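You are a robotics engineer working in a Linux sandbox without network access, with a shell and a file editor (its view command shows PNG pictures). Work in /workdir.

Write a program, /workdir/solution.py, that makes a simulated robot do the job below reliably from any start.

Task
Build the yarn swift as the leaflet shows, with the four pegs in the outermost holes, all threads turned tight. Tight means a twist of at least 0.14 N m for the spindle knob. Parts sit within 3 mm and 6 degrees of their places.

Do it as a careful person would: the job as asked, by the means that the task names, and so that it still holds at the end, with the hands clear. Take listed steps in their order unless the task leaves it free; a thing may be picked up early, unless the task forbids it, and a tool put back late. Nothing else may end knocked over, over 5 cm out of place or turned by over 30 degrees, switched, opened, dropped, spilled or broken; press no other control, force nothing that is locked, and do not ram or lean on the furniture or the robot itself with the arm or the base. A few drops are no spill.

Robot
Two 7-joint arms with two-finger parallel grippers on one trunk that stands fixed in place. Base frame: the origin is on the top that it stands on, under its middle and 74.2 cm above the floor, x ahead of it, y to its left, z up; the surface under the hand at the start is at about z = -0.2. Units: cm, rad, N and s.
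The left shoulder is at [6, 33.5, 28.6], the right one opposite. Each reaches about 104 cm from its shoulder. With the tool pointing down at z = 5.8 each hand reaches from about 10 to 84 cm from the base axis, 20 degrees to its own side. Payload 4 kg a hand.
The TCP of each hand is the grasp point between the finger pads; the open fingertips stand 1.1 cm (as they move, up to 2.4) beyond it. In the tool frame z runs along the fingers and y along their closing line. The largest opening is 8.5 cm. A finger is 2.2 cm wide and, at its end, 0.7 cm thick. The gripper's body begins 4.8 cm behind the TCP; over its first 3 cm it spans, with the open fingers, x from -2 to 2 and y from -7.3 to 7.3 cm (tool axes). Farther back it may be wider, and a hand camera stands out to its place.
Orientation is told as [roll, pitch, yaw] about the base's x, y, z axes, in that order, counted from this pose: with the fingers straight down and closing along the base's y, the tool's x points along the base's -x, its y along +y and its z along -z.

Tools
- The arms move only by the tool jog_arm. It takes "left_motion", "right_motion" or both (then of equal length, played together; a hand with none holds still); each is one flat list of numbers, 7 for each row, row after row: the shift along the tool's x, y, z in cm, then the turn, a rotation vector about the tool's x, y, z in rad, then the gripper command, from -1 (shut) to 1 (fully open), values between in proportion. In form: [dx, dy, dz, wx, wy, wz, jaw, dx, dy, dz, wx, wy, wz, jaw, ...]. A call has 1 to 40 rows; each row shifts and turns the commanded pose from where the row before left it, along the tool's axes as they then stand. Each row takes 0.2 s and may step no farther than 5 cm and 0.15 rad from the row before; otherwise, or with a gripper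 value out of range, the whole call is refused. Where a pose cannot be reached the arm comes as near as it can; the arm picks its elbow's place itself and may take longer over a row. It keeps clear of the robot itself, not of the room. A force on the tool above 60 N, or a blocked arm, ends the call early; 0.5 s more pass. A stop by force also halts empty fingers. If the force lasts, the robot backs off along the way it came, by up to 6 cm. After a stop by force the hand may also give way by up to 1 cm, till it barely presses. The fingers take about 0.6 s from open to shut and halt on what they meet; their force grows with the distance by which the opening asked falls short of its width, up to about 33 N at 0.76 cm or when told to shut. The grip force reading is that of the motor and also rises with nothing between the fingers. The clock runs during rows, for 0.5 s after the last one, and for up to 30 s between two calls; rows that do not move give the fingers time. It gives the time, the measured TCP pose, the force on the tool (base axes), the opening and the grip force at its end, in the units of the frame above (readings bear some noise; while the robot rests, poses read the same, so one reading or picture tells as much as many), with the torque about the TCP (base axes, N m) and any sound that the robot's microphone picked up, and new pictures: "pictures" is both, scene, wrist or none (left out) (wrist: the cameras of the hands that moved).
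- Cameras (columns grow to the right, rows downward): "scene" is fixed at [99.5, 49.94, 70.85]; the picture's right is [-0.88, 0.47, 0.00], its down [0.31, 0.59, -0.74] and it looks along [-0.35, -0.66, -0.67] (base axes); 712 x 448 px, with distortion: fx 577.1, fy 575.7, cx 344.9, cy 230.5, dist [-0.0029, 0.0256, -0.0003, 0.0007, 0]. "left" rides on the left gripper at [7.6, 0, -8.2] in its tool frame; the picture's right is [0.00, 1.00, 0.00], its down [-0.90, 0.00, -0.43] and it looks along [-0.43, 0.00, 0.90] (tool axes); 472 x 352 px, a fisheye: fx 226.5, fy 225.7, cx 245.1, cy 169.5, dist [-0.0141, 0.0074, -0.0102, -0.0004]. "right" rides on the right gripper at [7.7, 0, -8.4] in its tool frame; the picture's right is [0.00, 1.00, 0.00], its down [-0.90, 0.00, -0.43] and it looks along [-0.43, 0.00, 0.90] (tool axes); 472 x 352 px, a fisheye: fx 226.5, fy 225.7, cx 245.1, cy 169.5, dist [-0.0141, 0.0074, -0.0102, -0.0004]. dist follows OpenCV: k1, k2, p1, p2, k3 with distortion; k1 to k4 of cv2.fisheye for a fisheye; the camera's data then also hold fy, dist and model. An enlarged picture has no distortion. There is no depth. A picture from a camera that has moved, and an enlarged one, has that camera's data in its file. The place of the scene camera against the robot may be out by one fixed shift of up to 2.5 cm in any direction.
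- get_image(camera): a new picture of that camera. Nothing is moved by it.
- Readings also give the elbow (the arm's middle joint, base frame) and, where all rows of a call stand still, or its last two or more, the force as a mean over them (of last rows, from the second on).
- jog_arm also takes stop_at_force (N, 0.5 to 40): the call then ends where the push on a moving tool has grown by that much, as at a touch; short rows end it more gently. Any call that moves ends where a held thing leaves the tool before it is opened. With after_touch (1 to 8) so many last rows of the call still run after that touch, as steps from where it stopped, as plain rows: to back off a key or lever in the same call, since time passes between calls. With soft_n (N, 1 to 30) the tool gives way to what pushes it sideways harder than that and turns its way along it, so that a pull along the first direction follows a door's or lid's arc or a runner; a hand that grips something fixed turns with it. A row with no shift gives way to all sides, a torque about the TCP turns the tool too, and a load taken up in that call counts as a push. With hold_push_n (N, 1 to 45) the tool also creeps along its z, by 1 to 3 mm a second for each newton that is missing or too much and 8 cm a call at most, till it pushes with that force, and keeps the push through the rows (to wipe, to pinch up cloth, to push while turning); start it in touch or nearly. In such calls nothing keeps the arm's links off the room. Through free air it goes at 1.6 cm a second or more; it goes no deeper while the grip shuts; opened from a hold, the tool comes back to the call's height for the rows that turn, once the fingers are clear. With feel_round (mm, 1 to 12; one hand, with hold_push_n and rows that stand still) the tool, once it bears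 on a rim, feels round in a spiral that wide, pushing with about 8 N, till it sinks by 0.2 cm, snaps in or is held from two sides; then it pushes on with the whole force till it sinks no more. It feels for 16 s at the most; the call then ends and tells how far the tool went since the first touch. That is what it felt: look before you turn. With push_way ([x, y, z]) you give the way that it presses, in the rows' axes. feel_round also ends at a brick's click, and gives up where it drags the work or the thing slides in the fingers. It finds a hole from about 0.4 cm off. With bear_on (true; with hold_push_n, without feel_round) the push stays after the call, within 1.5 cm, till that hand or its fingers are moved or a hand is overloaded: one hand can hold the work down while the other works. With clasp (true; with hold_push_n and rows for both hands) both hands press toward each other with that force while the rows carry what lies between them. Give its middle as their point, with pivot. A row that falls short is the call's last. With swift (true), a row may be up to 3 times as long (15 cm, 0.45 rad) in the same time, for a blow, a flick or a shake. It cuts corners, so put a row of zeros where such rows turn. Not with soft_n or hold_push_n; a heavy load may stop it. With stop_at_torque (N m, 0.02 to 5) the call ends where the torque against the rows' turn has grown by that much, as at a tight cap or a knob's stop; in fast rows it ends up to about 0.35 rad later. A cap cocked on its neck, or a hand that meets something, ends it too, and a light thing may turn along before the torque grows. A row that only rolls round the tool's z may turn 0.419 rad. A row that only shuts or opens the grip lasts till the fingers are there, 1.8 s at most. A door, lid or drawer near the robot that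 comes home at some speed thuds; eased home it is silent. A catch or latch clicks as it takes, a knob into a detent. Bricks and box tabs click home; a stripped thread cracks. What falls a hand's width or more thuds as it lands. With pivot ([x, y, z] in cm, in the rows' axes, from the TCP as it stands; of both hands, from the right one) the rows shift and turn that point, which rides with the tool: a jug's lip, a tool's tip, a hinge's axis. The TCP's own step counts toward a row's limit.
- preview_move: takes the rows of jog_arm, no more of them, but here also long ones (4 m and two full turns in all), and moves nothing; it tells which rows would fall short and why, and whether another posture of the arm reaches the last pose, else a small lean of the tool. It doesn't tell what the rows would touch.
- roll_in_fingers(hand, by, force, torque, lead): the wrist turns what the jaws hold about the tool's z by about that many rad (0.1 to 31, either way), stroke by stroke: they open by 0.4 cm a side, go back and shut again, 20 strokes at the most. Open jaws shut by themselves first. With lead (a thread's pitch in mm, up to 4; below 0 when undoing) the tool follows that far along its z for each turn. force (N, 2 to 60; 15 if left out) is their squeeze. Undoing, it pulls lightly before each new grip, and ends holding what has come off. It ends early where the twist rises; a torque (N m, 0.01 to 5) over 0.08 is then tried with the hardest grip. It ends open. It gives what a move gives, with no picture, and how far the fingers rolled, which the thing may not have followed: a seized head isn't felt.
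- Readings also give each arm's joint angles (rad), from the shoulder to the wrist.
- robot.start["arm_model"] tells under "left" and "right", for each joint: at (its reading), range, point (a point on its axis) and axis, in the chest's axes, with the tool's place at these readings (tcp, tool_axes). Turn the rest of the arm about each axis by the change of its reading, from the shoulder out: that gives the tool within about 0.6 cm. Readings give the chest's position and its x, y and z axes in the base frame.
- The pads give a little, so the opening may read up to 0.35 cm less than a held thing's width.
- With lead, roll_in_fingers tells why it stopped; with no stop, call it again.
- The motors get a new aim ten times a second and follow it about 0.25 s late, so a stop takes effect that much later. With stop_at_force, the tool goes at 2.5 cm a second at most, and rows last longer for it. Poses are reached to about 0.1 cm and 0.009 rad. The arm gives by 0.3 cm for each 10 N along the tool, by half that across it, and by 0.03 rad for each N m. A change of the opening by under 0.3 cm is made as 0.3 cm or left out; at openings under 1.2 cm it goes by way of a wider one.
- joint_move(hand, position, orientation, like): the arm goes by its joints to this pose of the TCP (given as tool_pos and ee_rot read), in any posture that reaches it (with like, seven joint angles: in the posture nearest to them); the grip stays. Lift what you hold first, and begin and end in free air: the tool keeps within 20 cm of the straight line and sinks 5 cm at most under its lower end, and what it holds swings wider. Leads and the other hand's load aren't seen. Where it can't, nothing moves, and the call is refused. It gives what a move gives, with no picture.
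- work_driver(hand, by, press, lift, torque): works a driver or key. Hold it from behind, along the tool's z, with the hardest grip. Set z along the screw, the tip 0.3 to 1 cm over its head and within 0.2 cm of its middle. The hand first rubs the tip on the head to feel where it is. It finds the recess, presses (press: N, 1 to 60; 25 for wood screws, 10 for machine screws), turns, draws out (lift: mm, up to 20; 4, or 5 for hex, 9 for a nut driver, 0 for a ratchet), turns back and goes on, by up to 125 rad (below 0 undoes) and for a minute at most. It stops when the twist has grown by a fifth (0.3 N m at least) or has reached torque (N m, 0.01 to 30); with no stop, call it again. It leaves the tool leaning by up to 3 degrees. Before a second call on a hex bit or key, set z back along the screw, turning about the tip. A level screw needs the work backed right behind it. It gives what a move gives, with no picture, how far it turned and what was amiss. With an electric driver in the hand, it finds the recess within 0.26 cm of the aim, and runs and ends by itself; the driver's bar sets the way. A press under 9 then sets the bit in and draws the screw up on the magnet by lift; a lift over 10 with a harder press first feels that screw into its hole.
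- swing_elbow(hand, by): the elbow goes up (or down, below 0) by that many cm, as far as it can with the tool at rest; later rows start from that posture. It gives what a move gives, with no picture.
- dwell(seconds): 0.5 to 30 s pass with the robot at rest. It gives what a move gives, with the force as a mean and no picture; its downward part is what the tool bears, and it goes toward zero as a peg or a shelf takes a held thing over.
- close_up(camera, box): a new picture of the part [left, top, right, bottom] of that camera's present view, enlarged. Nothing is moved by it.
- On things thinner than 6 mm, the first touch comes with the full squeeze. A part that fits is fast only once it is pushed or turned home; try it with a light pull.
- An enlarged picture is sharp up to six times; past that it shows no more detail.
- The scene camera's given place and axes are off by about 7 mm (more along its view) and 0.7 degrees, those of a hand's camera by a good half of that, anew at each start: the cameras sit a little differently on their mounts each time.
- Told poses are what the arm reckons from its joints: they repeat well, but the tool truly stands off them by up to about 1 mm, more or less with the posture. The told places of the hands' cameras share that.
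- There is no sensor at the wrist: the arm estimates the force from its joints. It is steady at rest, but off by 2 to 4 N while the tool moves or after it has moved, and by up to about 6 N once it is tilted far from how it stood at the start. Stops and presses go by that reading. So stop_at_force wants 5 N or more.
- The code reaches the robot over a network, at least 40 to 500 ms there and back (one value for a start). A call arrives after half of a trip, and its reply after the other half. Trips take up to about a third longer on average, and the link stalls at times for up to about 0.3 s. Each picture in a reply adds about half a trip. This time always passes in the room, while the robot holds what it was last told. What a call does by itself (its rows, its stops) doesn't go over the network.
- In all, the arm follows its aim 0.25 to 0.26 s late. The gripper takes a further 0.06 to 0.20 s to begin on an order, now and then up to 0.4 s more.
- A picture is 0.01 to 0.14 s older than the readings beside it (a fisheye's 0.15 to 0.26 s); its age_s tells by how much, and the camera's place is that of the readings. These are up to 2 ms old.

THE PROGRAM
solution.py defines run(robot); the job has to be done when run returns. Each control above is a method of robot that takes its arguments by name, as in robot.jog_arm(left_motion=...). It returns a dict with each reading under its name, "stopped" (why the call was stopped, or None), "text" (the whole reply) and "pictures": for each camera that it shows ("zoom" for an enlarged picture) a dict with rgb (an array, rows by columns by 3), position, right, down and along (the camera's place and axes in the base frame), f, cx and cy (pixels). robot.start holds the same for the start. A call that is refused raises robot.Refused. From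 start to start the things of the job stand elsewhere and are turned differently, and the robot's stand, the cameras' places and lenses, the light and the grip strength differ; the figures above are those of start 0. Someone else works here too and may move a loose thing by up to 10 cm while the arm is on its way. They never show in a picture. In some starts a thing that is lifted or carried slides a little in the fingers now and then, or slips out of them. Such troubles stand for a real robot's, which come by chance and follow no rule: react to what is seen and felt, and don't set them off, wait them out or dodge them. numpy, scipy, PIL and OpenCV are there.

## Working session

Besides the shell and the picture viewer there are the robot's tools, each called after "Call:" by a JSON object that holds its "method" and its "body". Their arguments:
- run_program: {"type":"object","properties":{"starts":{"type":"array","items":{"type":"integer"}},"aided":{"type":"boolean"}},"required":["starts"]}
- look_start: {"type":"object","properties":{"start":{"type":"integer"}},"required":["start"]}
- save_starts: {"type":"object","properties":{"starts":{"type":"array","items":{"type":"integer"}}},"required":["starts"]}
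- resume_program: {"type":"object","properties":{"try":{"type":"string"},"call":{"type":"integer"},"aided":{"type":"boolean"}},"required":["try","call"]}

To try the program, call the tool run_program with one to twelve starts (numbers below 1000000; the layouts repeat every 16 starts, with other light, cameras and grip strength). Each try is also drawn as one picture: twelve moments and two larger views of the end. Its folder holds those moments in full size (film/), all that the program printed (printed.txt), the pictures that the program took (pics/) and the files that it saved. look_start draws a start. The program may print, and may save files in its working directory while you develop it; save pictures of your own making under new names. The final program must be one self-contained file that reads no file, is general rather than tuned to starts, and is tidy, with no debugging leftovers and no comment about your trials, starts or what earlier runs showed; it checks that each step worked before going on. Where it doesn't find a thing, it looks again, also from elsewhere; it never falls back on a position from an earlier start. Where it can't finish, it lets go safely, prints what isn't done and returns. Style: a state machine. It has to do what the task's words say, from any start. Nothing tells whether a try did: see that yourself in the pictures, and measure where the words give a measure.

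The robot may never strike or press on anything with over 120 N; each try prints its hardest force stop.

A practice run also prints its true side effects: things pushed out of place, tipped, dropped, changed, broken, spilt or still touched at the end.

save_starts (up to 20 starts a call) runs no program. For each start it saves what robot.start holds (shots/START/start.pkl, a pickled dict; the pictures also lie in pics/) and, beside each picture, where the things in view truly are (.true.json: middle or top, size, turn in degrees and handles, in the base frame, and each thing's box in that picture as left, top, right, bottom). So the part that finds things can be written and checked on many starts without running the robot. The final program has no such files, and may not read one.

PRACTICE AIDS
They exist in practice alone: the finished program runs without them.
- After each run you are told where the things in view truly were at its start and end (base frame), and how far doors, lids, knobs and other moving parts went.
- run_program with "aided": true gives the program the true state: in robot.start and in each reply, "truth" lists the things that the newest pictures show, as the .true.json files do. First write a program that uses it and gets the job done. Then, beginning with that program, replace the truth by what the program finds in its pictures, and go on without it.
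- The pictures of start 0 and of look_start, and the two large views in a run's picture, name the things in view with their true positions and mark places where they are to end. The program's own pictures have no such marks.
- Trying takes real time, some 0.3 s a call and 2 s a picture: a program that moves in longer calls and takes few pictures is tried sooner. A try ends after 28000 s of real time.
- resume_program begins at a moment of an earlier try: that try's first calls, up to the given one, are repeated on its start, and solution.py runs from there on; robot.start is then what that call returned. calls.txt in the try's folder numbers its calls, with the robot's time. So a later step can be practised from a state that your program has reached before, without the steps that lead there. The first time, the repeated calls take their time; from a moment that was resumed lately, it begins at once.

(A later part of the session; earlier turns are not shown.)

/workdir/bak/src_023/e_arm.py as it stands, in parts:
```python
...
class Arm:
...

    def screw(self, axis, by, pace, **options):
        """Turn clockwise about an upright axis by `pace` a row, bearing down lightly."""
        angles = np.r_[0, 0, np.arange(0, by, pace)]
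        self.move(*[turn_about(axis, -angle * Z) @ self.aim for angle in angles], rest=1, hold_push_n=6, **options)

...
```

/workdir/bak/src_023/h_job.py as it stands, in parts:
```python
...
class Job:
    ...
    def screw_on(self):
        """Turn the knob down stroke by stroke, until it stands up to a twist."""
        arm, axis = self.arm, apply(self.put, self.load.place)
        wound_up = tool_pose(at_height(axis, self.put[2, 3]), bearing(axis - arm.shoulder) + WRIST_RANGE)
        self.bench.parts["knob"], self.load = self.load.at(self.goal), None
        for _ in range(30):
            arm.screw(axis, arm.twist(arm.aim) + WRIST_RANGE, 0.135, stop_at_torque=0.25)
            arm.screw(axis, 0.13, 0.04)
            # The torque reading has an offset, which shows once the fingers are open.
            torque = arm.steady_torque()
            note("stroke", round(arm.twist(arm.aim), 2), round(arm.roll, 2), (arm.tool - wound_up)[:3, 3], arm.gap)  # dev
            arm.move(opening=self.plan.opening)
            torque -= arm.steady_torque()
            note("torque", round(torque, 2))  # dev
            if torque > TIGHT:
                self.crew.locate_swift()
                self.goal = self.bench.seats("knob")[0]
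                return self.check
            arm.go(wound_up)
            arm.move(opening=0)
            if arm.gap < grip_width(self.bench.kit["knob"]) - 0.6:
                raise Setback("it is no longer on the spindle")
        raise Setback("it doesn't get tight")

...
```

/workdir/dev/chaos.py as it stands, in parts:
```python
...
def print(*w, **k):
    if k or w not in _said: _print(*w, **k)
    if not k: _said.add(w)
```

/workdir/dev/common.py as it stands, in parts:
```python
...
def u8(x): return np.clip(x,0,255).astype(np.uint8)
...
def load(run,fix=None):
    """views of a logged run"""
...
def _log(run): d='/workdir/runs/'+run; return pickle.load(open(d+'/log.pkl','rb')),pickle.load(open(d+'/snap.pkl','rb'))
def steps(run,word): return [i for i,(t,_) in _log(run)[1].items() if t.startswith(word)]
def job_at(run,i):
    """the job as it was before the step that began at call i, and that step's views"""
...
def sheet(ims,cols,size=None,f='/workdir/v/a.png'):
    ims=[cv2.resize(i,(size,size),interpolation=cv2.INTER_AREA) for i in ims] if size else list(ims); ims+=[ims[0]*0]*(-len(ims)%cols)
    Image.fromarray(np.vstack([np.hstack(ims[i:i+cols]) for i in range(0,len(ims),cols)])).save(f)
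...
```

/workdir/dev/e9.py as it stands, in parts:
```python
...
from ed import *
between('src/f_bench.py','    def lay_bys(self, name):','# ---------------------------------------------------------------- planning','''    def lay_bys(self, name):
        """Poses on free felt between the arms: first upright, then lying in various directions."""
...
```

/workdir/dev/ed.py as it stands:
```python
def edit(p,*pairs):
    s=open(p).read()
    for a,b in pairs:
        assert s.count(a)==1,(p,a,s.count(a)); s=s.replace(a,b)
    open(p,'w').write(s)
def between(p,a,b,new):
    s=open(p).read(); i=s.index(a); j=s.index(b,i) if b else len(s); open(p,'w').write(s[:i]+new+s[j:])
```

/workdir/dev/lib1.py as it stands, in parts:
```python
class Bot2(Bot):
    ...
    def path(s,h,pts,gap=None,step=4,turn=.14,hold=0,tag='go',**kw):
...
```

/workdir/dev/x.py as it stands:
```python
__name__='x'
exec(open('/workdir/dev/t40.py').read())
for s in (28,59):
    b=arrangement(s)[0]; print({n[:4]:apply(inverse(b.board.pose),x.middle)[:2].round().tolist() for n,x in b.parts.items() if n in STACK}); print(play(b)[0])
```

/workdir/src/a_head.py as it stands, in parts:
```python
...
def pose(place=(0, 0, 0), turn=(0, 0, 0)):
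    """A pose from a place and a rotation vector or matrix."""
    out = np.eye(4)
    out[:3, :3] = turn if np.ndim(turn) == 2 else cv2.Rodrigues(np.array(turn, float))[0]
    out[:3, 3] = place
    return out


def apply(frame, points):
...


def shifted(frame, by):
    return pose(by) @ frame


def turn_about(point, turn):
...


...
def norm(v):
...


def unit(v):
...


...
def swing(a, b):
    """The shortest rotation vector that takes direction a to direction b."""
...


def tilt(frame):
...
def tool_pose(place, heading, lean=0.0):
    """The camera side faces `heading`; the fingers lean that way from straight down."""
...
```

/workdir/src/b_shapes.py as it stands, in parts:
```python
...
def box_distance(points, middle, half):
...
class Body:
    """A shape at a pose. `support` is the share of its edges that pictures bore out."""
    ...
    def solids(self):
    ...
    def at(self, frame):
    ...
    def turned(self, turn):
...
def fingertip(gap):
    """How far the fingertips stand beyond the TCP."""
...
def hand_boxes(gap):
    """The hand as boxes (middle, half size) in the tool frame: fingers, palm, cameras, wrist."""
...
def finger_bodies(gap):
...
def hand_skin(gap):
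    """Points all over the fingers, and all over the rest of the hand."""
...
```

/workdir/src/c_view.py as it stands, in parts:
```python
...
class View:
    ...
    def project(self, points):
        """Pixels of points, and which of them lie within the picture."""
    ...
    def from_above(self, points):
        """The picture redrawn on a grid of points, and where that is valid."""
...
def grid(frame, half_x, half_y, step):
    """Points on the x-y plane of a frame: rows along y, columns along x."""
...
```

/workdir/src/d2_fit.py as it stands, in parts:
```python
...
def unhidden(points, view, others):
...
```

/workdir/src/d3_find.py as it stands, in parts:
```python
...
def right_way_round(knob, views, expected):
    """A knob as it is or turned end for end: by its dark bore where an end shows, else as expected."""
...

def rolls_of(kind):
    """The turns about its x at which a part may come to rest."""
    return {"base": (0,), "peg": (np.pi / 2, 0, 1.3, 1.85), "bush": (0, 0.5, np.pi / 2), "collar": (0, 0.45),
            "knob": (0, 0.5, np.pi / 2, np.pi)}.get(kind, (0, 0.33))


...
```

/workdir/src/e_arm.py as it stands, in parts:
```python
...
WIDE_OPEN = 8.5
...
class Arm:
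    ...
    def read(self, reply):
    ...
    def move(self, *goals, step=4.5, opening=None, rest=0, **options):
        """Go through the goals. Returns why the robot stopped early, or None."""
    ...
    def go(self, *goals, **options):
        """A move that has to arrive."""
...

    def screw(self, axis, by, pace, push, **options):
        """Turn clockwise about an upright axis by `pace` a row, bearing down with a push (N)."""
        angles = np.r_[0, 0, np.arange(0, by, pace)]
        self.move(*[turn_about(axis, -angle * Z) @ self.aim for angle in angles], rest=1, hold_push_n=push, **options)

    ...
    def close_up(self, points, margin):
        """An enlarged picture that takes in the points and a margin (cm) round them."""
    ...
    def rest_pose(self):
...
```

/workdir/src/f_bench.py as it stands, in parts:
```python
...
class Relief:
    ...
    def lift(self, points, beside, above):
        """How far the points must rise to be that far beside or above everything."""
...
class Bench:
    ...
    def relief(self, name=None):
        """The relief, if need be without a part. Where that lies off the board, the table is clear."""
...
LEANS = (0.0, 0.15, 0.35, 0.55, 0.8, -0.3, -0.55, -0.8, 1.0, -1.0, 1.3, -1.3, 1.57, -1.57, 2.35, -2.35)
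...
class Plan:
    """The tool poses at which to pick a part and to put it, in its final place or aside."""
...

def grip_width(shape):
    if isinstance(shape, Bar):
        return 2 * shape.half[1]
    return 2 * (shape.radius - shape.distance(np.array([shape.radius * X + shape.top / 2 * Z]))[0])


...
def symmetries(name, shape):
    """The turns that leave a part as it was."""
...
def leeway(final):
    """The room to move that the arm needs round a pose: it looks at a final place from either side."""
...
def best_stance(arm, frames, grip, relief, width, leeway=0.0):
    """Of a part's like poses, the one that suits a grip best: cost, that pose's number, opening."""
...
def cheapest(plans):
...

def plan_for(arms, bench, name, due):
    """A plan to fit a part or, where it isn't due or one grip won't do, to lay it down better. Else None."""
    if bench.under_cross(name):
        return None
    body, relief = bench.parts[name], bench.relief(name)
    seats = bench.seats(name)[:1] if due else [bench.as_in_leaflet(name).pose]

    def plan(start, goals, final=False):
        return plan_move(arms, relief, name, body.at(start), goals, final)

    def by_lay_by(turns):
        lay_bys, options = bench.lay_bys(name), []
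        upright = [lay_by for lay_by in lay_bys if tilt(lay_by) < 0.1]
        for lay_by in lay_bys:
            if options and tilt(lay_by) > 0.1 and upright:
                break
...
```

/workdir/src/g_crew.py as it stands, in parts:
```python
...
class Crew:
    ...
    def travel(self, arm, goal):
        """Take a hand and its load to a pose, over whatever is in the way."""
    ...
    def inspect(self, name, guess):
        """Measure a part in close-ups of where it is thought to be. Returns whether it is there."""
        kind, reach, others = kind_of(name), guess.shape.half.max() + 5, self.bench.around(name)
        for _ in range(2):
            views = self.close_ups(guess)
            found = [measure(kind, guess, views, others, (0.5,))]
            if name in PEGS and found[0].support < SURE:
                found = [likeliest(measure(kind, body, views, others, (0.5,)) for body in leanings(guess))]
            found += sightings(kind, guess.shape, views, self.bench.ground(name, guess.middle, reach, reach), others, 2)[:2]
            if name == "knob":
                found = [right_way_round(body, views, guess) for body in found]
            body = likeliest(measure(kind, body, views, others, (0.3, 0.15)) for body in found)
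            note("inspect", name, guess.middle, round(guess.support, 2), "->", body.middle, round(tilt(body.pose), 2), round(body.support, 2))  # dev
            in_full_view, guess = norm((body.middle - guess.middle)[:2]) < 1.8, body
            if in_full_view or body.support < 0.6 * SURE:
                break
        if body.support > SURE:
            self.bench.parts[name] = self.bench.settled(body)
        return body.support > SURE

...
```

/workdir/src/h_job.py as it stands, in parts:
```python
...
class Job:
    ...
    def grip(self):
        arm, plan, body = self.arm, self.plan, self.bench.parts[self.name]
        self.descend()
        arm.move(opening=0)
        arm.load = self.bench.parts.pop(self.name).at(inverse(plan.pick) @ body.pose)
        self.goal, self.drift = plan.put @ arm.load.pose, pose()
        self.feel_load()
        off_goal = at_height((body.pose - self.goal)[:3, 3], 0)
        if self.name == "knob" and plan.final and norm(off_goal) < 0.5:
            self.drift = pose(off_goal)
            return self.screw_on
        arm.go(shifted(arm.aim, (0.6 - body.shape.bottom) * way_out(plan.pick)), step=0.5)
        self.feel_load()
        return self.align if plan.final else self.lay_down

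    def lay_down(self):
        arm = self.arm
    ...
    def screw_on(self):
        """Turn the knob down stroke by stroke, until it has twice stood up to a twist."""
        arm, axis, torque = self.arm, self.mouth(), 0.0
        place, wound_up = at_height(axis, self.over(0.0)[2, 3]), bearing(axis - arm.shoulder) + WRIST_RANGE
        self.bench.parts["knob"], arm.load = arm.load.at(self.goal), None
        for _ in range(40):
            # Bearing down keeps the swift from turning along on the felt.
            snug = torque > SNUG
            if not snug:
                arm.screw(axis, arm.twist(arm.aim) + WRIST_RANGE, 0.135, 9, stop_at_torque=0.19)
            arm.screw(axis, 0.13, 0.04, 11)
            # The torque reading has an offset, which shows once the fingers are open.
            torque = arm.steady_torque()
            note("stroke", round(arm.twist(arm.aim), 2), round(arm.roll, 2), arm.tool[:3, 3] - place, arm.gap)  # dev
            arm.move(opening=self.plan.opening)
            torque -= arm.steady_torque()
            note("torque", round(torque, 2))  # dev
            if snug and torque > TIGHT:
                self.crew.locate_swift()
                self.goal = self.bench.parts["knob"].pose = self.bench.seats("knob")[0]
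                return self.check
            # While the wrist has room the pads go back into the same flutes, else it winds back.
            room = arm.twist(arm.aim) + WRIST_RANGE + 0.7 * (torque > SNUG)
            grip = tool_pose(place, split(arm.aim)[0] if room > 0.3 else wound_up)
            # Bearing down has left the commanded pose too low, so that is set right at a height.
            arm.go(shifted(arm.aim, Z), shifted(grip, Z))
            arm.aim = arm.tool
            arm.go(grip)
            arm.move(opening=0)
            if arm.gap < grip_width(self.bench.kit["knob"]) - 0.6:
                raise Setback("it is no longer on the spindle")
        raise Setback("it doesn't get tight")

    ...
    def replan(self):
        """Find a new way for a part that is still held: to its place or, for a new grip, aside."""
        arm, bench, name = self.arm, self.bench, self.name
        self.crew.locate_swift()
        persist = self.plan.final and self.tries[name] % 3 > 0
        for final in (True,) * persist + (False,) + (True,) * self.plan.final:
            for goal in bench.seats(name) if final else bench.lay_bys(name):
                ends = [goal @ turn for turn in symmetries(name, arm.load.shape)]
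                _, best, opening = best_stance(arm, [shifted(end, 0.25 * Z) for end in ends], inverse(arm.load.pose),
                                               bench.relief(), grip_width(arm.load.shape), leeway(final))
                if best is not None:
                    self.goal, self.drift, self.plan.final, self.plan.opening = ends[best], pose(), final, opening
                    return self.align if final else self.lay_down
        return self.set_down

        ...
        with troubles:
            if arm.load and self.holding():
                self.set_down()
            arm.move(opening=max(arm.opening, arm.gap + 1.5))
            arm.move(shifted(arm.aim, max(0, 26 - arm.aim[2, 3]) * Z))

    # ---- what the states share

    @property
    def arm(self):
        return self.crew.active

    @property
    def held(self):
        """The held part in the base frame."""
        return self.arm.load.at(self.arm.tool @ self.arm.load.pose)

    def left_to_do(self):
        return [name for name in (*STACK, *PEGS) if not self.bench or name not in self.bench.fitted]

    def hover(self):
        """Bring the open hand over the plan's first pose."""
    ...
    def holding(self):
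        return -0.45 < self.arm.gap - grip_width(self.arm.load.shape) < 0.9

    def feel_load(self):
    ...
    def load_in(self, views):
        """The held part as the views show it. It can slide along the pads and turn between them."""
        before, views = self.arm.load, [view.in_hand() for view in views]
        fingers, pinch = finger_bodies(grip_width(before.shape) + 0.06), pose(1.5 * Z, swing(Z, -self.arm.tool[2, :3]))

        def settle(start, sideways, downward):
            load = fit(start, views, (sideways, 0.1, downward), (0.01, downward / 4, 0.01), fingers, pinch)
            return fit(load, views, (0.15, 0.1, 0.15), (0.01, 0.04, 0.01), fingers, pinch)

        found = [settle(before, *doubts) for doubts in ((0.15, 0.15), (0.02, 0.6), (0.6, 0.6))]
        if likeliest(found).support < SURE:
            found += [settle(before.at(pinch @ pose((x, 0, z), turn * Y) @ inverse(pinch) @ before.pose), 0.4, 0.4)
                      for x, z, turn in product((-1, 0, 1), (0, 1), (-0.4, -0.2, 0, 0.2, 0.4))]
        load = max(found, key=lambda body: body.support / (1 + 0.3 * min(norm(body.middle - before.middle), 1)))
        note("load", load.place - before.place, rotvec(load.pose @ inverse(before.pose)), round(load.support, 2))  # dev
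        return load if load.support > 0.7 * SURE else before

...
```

```bash
cd /workdir && python3 - <<'E'
import sys; sys.path.insert(0,'dev')
from ed import edit
edit('src/e_arm.py',
('''    def screw(self, axis, by, pace, push, **options):
        """Turn clockwise about an upright axis by `pace` a row, bearing down with a push (N)."""
''','''    def screw(self, axis, by, pace, **options):
        """Turn clockwise about an upright axis by `pace` a row. Bearing down keeps the work from turning along."""
'''),("hold_push_n=push, **options","hold_push_n=13, **options"))
edit('src/h_job.py',
("            # Bearing down keeps the swift from turning along on the felt.\n",""),
("0.135, 9, stop_at_torque","0.135, stop_at_torque"),("arm.screw(axis, 0.13, 0.04, 11)","arm.screw(axis, 0.13, 0.04)"),
("arm.go(shifted(arm.aim, Z), shifted(grip, Z))","arm.move(shifted(arm.aim, 1.2 * Z), shifted(grip, 1.2 * Z), rest=1)"))
E
export OMP_NUM_THREADS=1 OPENBLAS_NUM_THREADS=1; cat > dev/t50.py <<'E'
"""rectified middles of the bars' upper faces in their own close-ups"""
exec(open('/workdir/dev/common.py').read())
import os
note=lambda*a:0
rows=[]
for d in sorted(glob.glob('runs/0*_start*'),reverse=True):
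    run=os.path.basename(d)
    if not os.path.exists(d+'/snap.pkl'): continue
    try: S=_log(run)[1]
    except Exception: continue
    keys=sorted(S)
    if len(keys)<20 or not S[keys[0]][0].startswith('survey'): continue
    for a,b in zip(keys,keys[1:]):
        if not S[a][0].startswith(('choose','take_stock')) or not S[b][1]: continue
        names=[n for n in ('cross foot','dark arm','pale arm','base') if S[a][0].startswith('take') or n==S[b][1]['name']]
        if not names: continue
        try: _,V=job_at(run,a); j,_=job_at(run,b)
        except Exception as e: continue
        V=[v for v in V if v.fisheye is None]
        for n in names:
            if n not in j.bench.parts or len(V)<2: continue
            x=j.bench.parts[n].solids()[0]
            k=min(range(0,len(V)-1,2),key=lambda k:sum(norm((np.ptp(p,axis=0)/2+p.min(0))-236) for p in(v.project(x.skin)[0] for v in V[k:k+2]))) if len(names)>1 else len(V)-2
            pts=grid(x.pose@pose(x.shape.top*Z),6,1.8,0.05)
            rows.append(dict(run=run,call=a,name=n,scale=j.bench.scale,ims=[u8(v.from_above(pts)[0]) for v in V[k:k+2]],ok=[v.from_above(pts)[1].mean() for v in V[k:k+2]],
                 eyes=[apply(inverse(x.pose),v.pose[:3,3]) for v in V[k:k+2]],tilt=tilt(x.pose)))
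pickle.dump(rows,open('dev/notch.pkl','wb')); print(len(rows))
E
timeout 570 python3 dev/t50.py
cat > dev/t51.py <<'E'
exec(open('/workdir/dev/common.py').read())
rows=pickle.load(open('dev/notch.pkl','rb'))
xs=np.arange(-6,6,0.05)
def score(im,s):
    L=np.log(im[10:-10].astype(float).mean(-1)+10)
    d=np.median(2*L[:,6:-6]-L[:,:-12]-L[:,12:],axis=0); x=xs[6:-6]
    return [np.ptp(d[np.abs(x-k*1.94*s)<0.6]) for k in(-1,1)]
for r in rows: r['s']=np.array([score(im,r['scale']) for im in r['ims']]); r['f']=np.sqrt(np.prod(r['s'].max(0)))
show=[]
for n in ('base','dark arm','cross foot','pale arm'):
    R=sorted([r for r in rows if r['name']==n],key=lambda r:r['f']); print(n,len(R),np.percentile([r['f'] for r in R],[0,1,5,50,95,99,100]),'min side',np.percentile([r['s'].max(0).min() for r in R],[0,1,5,50,95,99,100]))
    W=R[:3] if n in('base','dark arm') else R[-3:]; print([(r['run'],r['call'],round(r['f'],3)) for r in W]); show+=[np.hstack(r['ims']) for r in W]
sheet(show,3)
E
python3 dev/t51.py
```

```text
491
base 64 [0.    0.    1.34  1.895 2.367 2.472 2.546] min side [0.    0.    1.036 1.555 2.161 2.229 2.294]
[('023_start0', 76, np.float64(0.0)), ('023_start0', 106, np.float64(0.0)), ('023_start2', 29, np.float64(1.326))]
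dark arm 149 [0.    0.685 1.568 2.267 2.573 2.702 2.831] min side [0.    0.399 1.042 1.983 2.415 2.508 2.517]
[('023_start0', 76, np.float64(0.0)), ('023_start0', 106, np.float64(0.017)), ('035_start72', 143, np.float64(1.409))]
cross foot 148 [0.014 0.015 0.016 0.025 0.041 0.046 0.052] min side [0.01  0.01  0.012 0.021 0.038 0.044 0.045]
[('026_start56', 61, np.float64(0.046)), ('023_start9', 26, np.float64(0.046)), ('035_start67', 60, np.float64(0.052))]
pale arm 130 [0.    0.007 0.009 0.015 0.03  0.038 0.065] min side [0.    0.006 0.008 0.013 0.026 0.034 0.036]
[('043_start203', 191, np.float64(0.035)), ('035_start62', 150, np.float64(0.039)), ('023_start0', 76, np.float64(0.065))]
```

View /workdir/v/a.png

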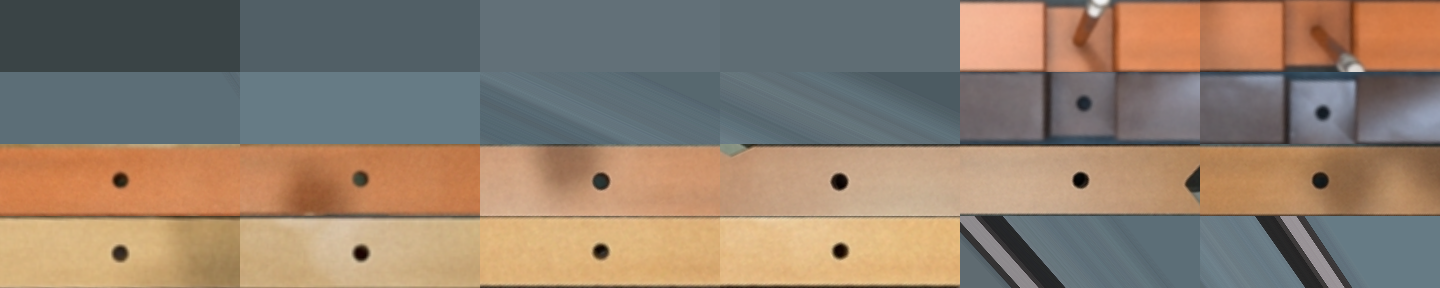

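```bash
cd /workdir && python3 - <<'E'
import sys; sys.path.insert(0,'dev')
from ed import edit
edit('src/d3_find.py',
('''def rolls_of(kind):''','''def right_side_up(bar, views, others):
    """A bar as it is or turned over, by whether the ends of its notch show as lines across its upper face."""
    shape, up, contrasts = bar.shape, np.round(bar.pose[2, 2]), []
    for view, end in product(views, (-shape.mouth, shape.mouth)):
        points = grid(bar.pose @ pose((1 + up) * shape.middle + end * X), 1.0, 1.2, 0.1)
        image, valid = view.from_above(points)
        if up and valid.all() and unhidden(np.vstack(points[::4, ::4]), view, others).all():
            shade = np.log(image.mean(-1) + 10)
            contrasts.append(np.ptp(np.median(2 * shade[:, 3:-3] - shade[:, :-6] - shade[:, 6:], axis=0)))
    note("notch", np.round(contrasts, 2))  # dev
    if contrasts and (np.percentile(contrasts, 30) > 0.3) != (up == shape.notch):
        return bar.turned(np.pi * bar.pose[:3, 0])
    return bar


def rolls_of(kind):'''),
(".get(kind, (0, 0.33))",".get(kind, (0, 0.33, np.pi / 2))"))
edit('src/g_crew.py',
('''                found = [right_way_round(body, views, guess) for body in found]
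''','''                found = [right_way_round(body, views, guess) for body in found]
            if isinstance(guess.shape, Bar):
                found = [right_side_up(body, views, others) for body in found]
'''))
edit('src/f_bench.py',
('''def grip_width(shape):
    if isinstance(shape, Bar):
        return 2 * shape.half[1]
''','''def grip_width(shape, across=Y):
    if isinstance(shape, Bar):
        return 2 * shape.half[np.argmax(np.abs(across))]
'''),
('''def plan_for(arms, bench, name, due):''','''def overturned(body):
    """Whether it is a bar on its side or back."""
    return isinstance(body.shape, Bar) and tilt(body.pose) > 0.9


def second_grip(shape):
    """The tool pose, in a bar's frame, at which one hand takes it from the other."""
    return tool_pose(shape.middle - 5 * X + (fingertip(grip_width(shape)) - 0.6) * Z, 0)


def plan_hand_over(arms, relief, name, body):
    """A plan to hold an overturned bar out between the hands, with its top towards the free one."""
    shape, plans = body.shape, []
    starts = [body.pose @ turn for turn in symmetries(name, shape)]
    hand = np.vstack(hand_skin(WIDE_OPEN))
    for (giver, taker), angle, lean, depth in product((arms, arms[::-1]), (np.pi / 2, np.pi), (0, 0.35, -0.35), (0.6, 0.1)):
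        roll = -giver.sign * angle * X
        grip = turn_about(shape.middle, roll) @ tool_pose(shape.middle + 5 * X, 0, lean)
        width = grip_width(shape, grip[:3, 1])
        grip = grip @ pose((depth - fingertip(width)) * Z)
        cost, pick, opening = best_stance(giver, starts, grip, relief, width)
        hull = np.vstack([shape.skin, apply(grip, hand), apply(second_grip(shape), hand)])
        for ahead in (45, 50, 55, 60) * (pick is not None):
            held = pose(ahead * X, -roll / 2)
            held = shifted(held, max(22, relief.lift(apply(held, hull), 4.0, 4.0)) * Z)
            strain = giver.strain(held @ grip, 4.0) + taker.strain(held @ second_grip(shape), 4.0)
            plans.append(Plan(cost + abs(lean) - depth + strain + held[2, 3] / 5, giver, starts[pick] @ grip, held @ grip, opening))
    return cheapest(plans)


def plan_for(arms, bench, name, due):'''),
('''    body, relief = bench.parts[name], bench.relief(name)
    seats = bench''','''    body, relief = bench.parts[name], bench.relief(name)
    if overturned(body):
        return plan_hand_over(arms, relief, name, body)
    seats = bench'''))
edit('src/h_job.py',
('''        return self.align if plan.final else self.lay_down

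    def lay_down(self):''','''        return self.align if plan.final else self.hand_over if overturned(body) else self.lay_down

    def hand_over(self):
        """Pass an overturned bar to the other hand, which then has it the right way up."""
        giver, taker = sorted(self.crew.arms, key=lambda arm: arm is not self.arm)
        self.crew.travel(giver, self.plan.put)
        self.feel_load()
        giver.load = self.load_in([giver.close_up(apply(giver.tool, 5 * X), 8.0)])
        shape, back = giver.load.shape, pose(-8 * Z)
        held = max((self.held.pose @ turn for turn in symmetries(self.name, shape)), key=lambda frame: frame[0, 0])
        grip = held @ second_grip(shape)
        if not (taker.move(grip @ back, rest=1) or taker.move(grip, step=0.5, rest=2, stop_at_force=10)):
            taker.move(opening=0)
        note("taken", taker.gap, (taker.tool - grip)[:3, 3], giver.joints, taker.joints, giver.force, taker.force)  # dev
        taken = abs(taker.gap - grip_width(shape)) < 0.45
        if taken:
            giver.load, taker.load, self.crew.active = None, Body(shape, inverse(second_grip(shape))), taker
        free = giver if taken else taker
        free.move(opening=WIDE_OPEN)
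        free.go(free.aim @ back, free.rest_pose())
        if taken:
            return self.replan
        self.goal = self.plan.pick @ giver.load.pose
        return self.lay_down

    def lay_down(self):'''),
("bench.relief(), grip_width(arm.load.shape), leeway(final))","bench.relief(), self.width, leeway(final))"),
('''    def left_to_do(self):''','''    @property
    def width(self):
        """The held part's width between the pads."""
        return grip_width(self.arm.load.shape, self.arm.load.pose[1, :3])

    def left_to_do(self):'''),
("self.arm.gap - grip_width(self.arm.load.shape) < 0.9","self.arm.gap - self.width < 0.9"),
('''        fingers, pinch = finger_bodies(grip_width(before.shape) + 0.06), pose(1.5 * Z, swing(Z, -self.arm.tool[2, :3]))
''','''        down = unit(0.05 * Z - self.arm.tool[2, :3] * (1, 0, 1))
        fingers, pinch = finger_bodies(self.width + 0.06), pose(1.5 * Z, swing(Z, down))
'''))
E
export OMP_NUM_THREADS=1 OPENBLAS_NUM_THREADS=1; cat dev/t36.py; cat > dev/t52.py <<'E'
"""hand-over plans for overturned bars"""
exec(open('/workdir/dev/common.py').read())
import os
note=lambda*a:0
for d in sorted(glob.glob('runs/03[56]_*'))[:17]:
    run=os.path.basename(d); j,_=job_at(run,steps(run,'choose')[0]); out=[]
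    for n in ('cross foot','dark arm','pale arm'):
        b0=j.bench.parts[n]
        for a in (np.pi,np.pi/2,-np.pi/2):
            b=b0.turned(a*b0.pose[:3,0]); j.bench.parts[n]=b.at(shifted(b.pose,.75*(a!=np.pi)*Z))
            p=plan_for(j.crew.arms,j.bench,n,True); out.append(f'{p.arm.side[0]}{p.cost:.0f}@{p.put[0,3]:.0f},{p.put[2,3]:.0f}' if p else 'NONE')
        j.bench.parts[n]=b0
    print(run[9:],*out)
E
python3 dev/t52.py; grep -n "" runs/037_start206/calls.txt | sed -n '88,112p' | cut -d: -f2 | tr '\n' ';'
```

```text
"""search regression on logged runs: first candidate right/wrong supports"""
exec(open('/workdir/dev/common.py').read())
import os
note=lambda*a:0
for d in sys.argv[1:]:
    run=os.path.basename(d)
    try: i=steps(run,'choose')[0]
    except Exception: continue
    j,_=job_at(run,i); b=j.bench; T=dict(b.parts)
    if 'take_stock' not in str([t for t,_ in _log(run)[1].values()][:2]): continue
    W=[v for v in load(run,{a.side:a.fix for a in j.crew.arms}) if v.fisheye is not None][:17]
    b.parts={n:T[n] for n in PEGS}; out=[]; t=time.time()
    for n in ('pale arm','dark arm','base','cross foot','collar','bush','knob'):
        f=sightings(n,b.kit[n],W,b.ground(n,b.board.place,52,28),b.around(n))
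        good=[x.support for x in f if norm((x.middle-T[n].middle)[:2])<1.2]+[0]; bad=[x.support for x in f if norm((x.middle-T[n].middle)[:2])>2]+[0]
        b.parts[n]=T[n]; out.append(f"{good[0]*100:.0f}/{bad[0]*100:.0f}"+'!'*int(bad[0]>good[0]-.03))
    print(run,*out,round(time.time()-t),flush=True)
62 r4@65,22 r4@60,24 r4@60,24 r4@65,22 r4@65,24 r4@65,24 r4@65,22 r4@65,24 r4@65,24
63 r4@65,22 r4@60,24 r4@60,24 r4@65,22 r4@60,24 r4@60,24 r4@65,22 r4@60,24 r4@60,24
64 NONE NONE NONE r4@65,22 r4@60,24 r4@60,24 r6@65,22 r4@60,24 r4@60,24
65 r4@65,22 r4@60,24 r4@60,24 r4@65,22 r4@60,24 r4@60,24 r4@65,22 r4@60,24 r4@60,24
66 r4@65,22 r4@60,24 r4@60,24 l5@65,22 r4@65,24 l5@65,24 l4@65,22 r4@65,24 l4@65,24
67 r4@65,22 r4@60,24 r4@60,24 r4@65,22 r4@65,24 r4@65,24 l4@65,22 r4@65,24 l4@65,24
68 r4@65,22 r4@60,24 r4@60,24 r4@65,22 r4@60,24 r4@60,24 r4@65,22 r4@60,24 r4@60,24
69 r4@65,22 r4@60,24 r4@60,24 r4@65,22 r4@65,24 r4@65,24 l4@65,22 r4@65,24 l4@65,24
70 r4@65,22 r5@60,24 r4@60,24 r4@65,22 r4@65,24 r4@65,24 r4@65,22 r4@65,24 r4@65,24
71 r5@65,22 r4@60,24 r5@60,24 r4@65,22 r4@60,24 r4@60,24 r4@65,22 r4@60,24 r4@60,24
72 NONE NONE NONE r4@65,22 r4@65,24 r4@65,24 r4@65,22 r4@65,24 l4@65,24
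74 r4@65,22 r4@60,24 r4@60,24 r6@65,22 r5@65,24 r5@65,24 r6@65,22 r5@65,24 r5@65,24
105 r7@51,22 r6@51,24 NONE r4@65,22 r4@60,24 r4@60,24 r4@65,22 r4@60,24 r4@60,24
75 r4@65,22 r4@60,24 r4@60,24 l5@65,22 l4@60,24 r5@60,24 r4@65,22 r4@60,24 r4@60,24
76 NONE NONE NONE l4@65,22 l4@64,24 l4@60,24 r4@65,22 l4@60,24 r4@60,24
77 r4@65,22 r4@60,24 r4@60,24 r4@65,22 r4@60,24 r4@60,24 r4@65,22 r4@60,24 r4@60,24
80 NONE NONE NONE r4@65,22 r4@60,24 r4@60,24 r6@65,22 r4@60,24 r4@60,24
88 194.9 s close_up;89 198.2 s jog_arm;90 198.4 s close_up;91 200.7 s jog_arm;92 200.9 s close_up;93 204.4 s jog_arm;94 206.7 s jog_arm;95 208.8 s jog_arm;96 209.0 s get_image;97 210.3 s jog_arm;98 213.0 s jog_arm;99 214.8 s jog_arm;100 216.1 s jog_arm;101 221.6 s jog_arm;102 221.9 s close_up;103 224.4 s jog_arm;104 224.7 s close_up;105 226.8 s jog_arm;106 228.1 s jog_arm;107 230.8 s jog_arm;108 231.0 s close_up;109 237.3 s jog_arm;110 238.8 s jog_arm;111 240.6 s jog_arm;112 241.9 s jog_arm;
```

```bash
cd /workdir && python3 - <<'E'
import sys; sys.path.insert(0,'dev')
from ed import edit,between
s=open('src/f_bench.py').read(); a=s.index('def plan_hand_over'); b=s.index('def plan_for')
s=s[:a]+'''def plan_hand_over(arms, relief, name, body):
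    """A plan to hold an overturned bar out between the hands, with its top towards the free one."""
    shape, hand, plans = body.shape, np.vstack(hand_skin(WIDE_OPEN)), []
    starts, second = [body.pose @ turn for turn in symmetries(name, shape)], second_grip(shape)
    for (giver, taker), angle, lean, depth in product((arms, arms[::-1]), (np.pi / 2, np.pi), LEANS[:6], (0.6, 0.2, -0.2)):
        roll = -giver.sign * angle * X
        grip = turn_about(shape.middle, roll) @ tool_pose(shape.middle + 5 * X, 0, lean)
        width = grip_width(shape, grip[:3, 1])
        grip = grip @ pose((depth - fingertip(width)) * Z)
        cost, pick, opening = best_stance(giver, starts, grip, relief, width)
        other_hand = apply(inverse(grip) @ second, hand)
        if pick is None or any(box_distance(other_hand, *box).min() < 2 for box in hand_boxes(WIDE_OPEN)):
            continue
        hull = np.vstack([shape.skin, apply(grip, hand), apply(second, hand)])
        for ahead in (45, 50, 55, 60):
            held = pose(ahead * X, -roll / 2)
            held = shifted(held, max(22, relief.lift(apply(held, hull), 4.0, 4.0)) * Z)
            effort = giver.strain(held @ grip, 4.0) + taker.strain(held @ second, 4.0) + held[2, 3] / 5
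            plans.append(Plan(cost + abs(lean) - depth + effort, giver, starts[pick] @ grip, held @ grip, opening))
    return cheapest(plans)


'''+s[b:]
open('src/f_bench.py','w').write(s)
E
export OMP_NUM_THREADS=1 OPENBLAS_NUM_THREADS=1; python3 dev/t52.py | grep "NONE\|^64\|^76"; timeout 500 python3 dev/t36.py runs/035_start{64,65,72,74} runs/036_start{105,76,81,87,88} runs/043_start{200,900004}
```

```text
64 NONE NONE NONE r4@65,22 r4@60,24 r4@60,24 r6@65,22 r4@60,24 r4@60,24
72 NONE NONE NONE r4@65,22 r4@65,24 r4@65,24 r4@65,22 r4@65,24 l4@65,24
105 r7@51,22 r6@56,24 NONE r4@65,22 r4@60,24 r4@60,24 r4@65,22 r4@60,24 r4@60,24
76 NONE NONE NONE l4@65,22 l4@65,24 l4@60,24 r4@65,22 l4@60,24 r4@60,24
80 NONE NONE NONE r4@65,22 r4@60,24 r4@60,24 r6@65,22 r4@60,24 r4@60,24
035_start64 58/42 47/30 48/23 56/23 47/19 47/19 55/15 32
035_start65 53/37 43/30 53/22 40/27 47/17 54/17 34/21 31
035_start72 48/35 45/28 48/22 49/30 48/21 46/22 54/16 31
035_start74 59/40 52/33 48/28 57/17 43/15 53/26 54/24 32
036_start105 50/35 47/31 55/27 52/26 43/24 53/21 54/17 31
036_start76 55/37 51/32 49/22 57/28 46/14 45/21 56/28 32
036_start81 57/40 56/33 49/22 47/25 55/19 62/19 37/16 32
036_start87 45/29 44/29 49/25 47/25 46/22 57/17 48/15 29
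036_start88 60/40 51/29 46/21 48/31 50/21 42/15 57/17 30
043_start200 61/41 58/35 30/15 61/26 53/22 43/13 59/10 28
043_start900004 50/38 48/30 50/27 49/29 39/28 50/25 52/18 30
```

```bash
cd /workdir && ls && wc -l src/*.py && cat build.sh && ls dev runs | head -150
```

```text
__pycache__
bak
build.sh
dev
last.sh
mont.py
pics
runs
shots
solution.py
src
start0
tr.py
v
   99 src/a_head.py
  277 src/b_shapes.py
   95 src/c_view.py
   65 src/d1_calib.py
   92 src/d2_fit.py
  188 src/d3_find.py
  197 src/e_arm.py
  398 src/f_bench.py
  173 src/g_crew.py
  458 src/h_job.py
 2042 total
#!/bin/bash
# build.sh            final file
# build.sh dev [x.py] with logging (and an experiment that replaces run)
cd /workdir
cat src/*.py > solution.py
if [ "$1" = dev ]; then shift; cat "$@" dev/tail.py >> solution.py; else sed -i '/# dev$/d' solution.py; fi
python3 -m py_compile solution.py && wc -l solution.py
dev:
brief.sh
cal.pkl
chaos.py
cols.pkl
common.py
conf.pkl
e1.py
e2.py
e3.py
e4.py
e5.py
e6.py
e7.py
e8.py
e9.py
ed.py
f1.pkl
f2.pkl
firsts.pkl
lib0.py
lib1.py
mock.py
notch.pkl
res.sh
resume.py
snap.py
st.py
t1.py
t10.py
t11.py
t12.py
t13.py
t14.py
t15.py
t16.py
t17.py
t18.py
t19.py
t2.py
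t20.py
t21.py
t22.py
t23.py
t24.py
t25.py
t26.py
t27.py
t28.py
t29.py
t3.py
t30.py
t31.py
t32.py
t33.py
t34.py
t35.py
t36.py
t37.py
t38.py
t39.py
t4.py
t40.py
t41.py
t42.py
t43.py
t44.py
t45.py
t46.py
t47.py
t48.py
t49.py
t5.py
t50.py
t51.py
t52.py
t6.py
t7.py
t8.py
t9.py
tail.py
tl.py
x.py
x1.py
x2.py

runs:
002_start4
003_start14
004_start14
005_start14
006_start14
007_start14
008_start14
009_start14
010_start14
011_start14
012_start14
014_start0
014_start10
014_start12
014_start9
015_start17
015_start18
015_start21
015_start23
015_start24
015_start27
015_start29
015_start41
016_start11
016_start27
017_start27
018_start32
018_start33
018_start37
018_start39
018_start40
018_start43
018_start44
018_start45
019_start32
019_start33
019_start37
019_start40
019_start44
019_start45
020_start14
020_start4
020_start5
021_start5
022_start5
023_start0
023_start1
023_start10
023_start11
023_start12
023_start13
023_start2
023_start3
023_start6
023_start7
023_start8
023_start9
024_start10
024_start12
024_start13
024_start14
024_start15
024_start34
```

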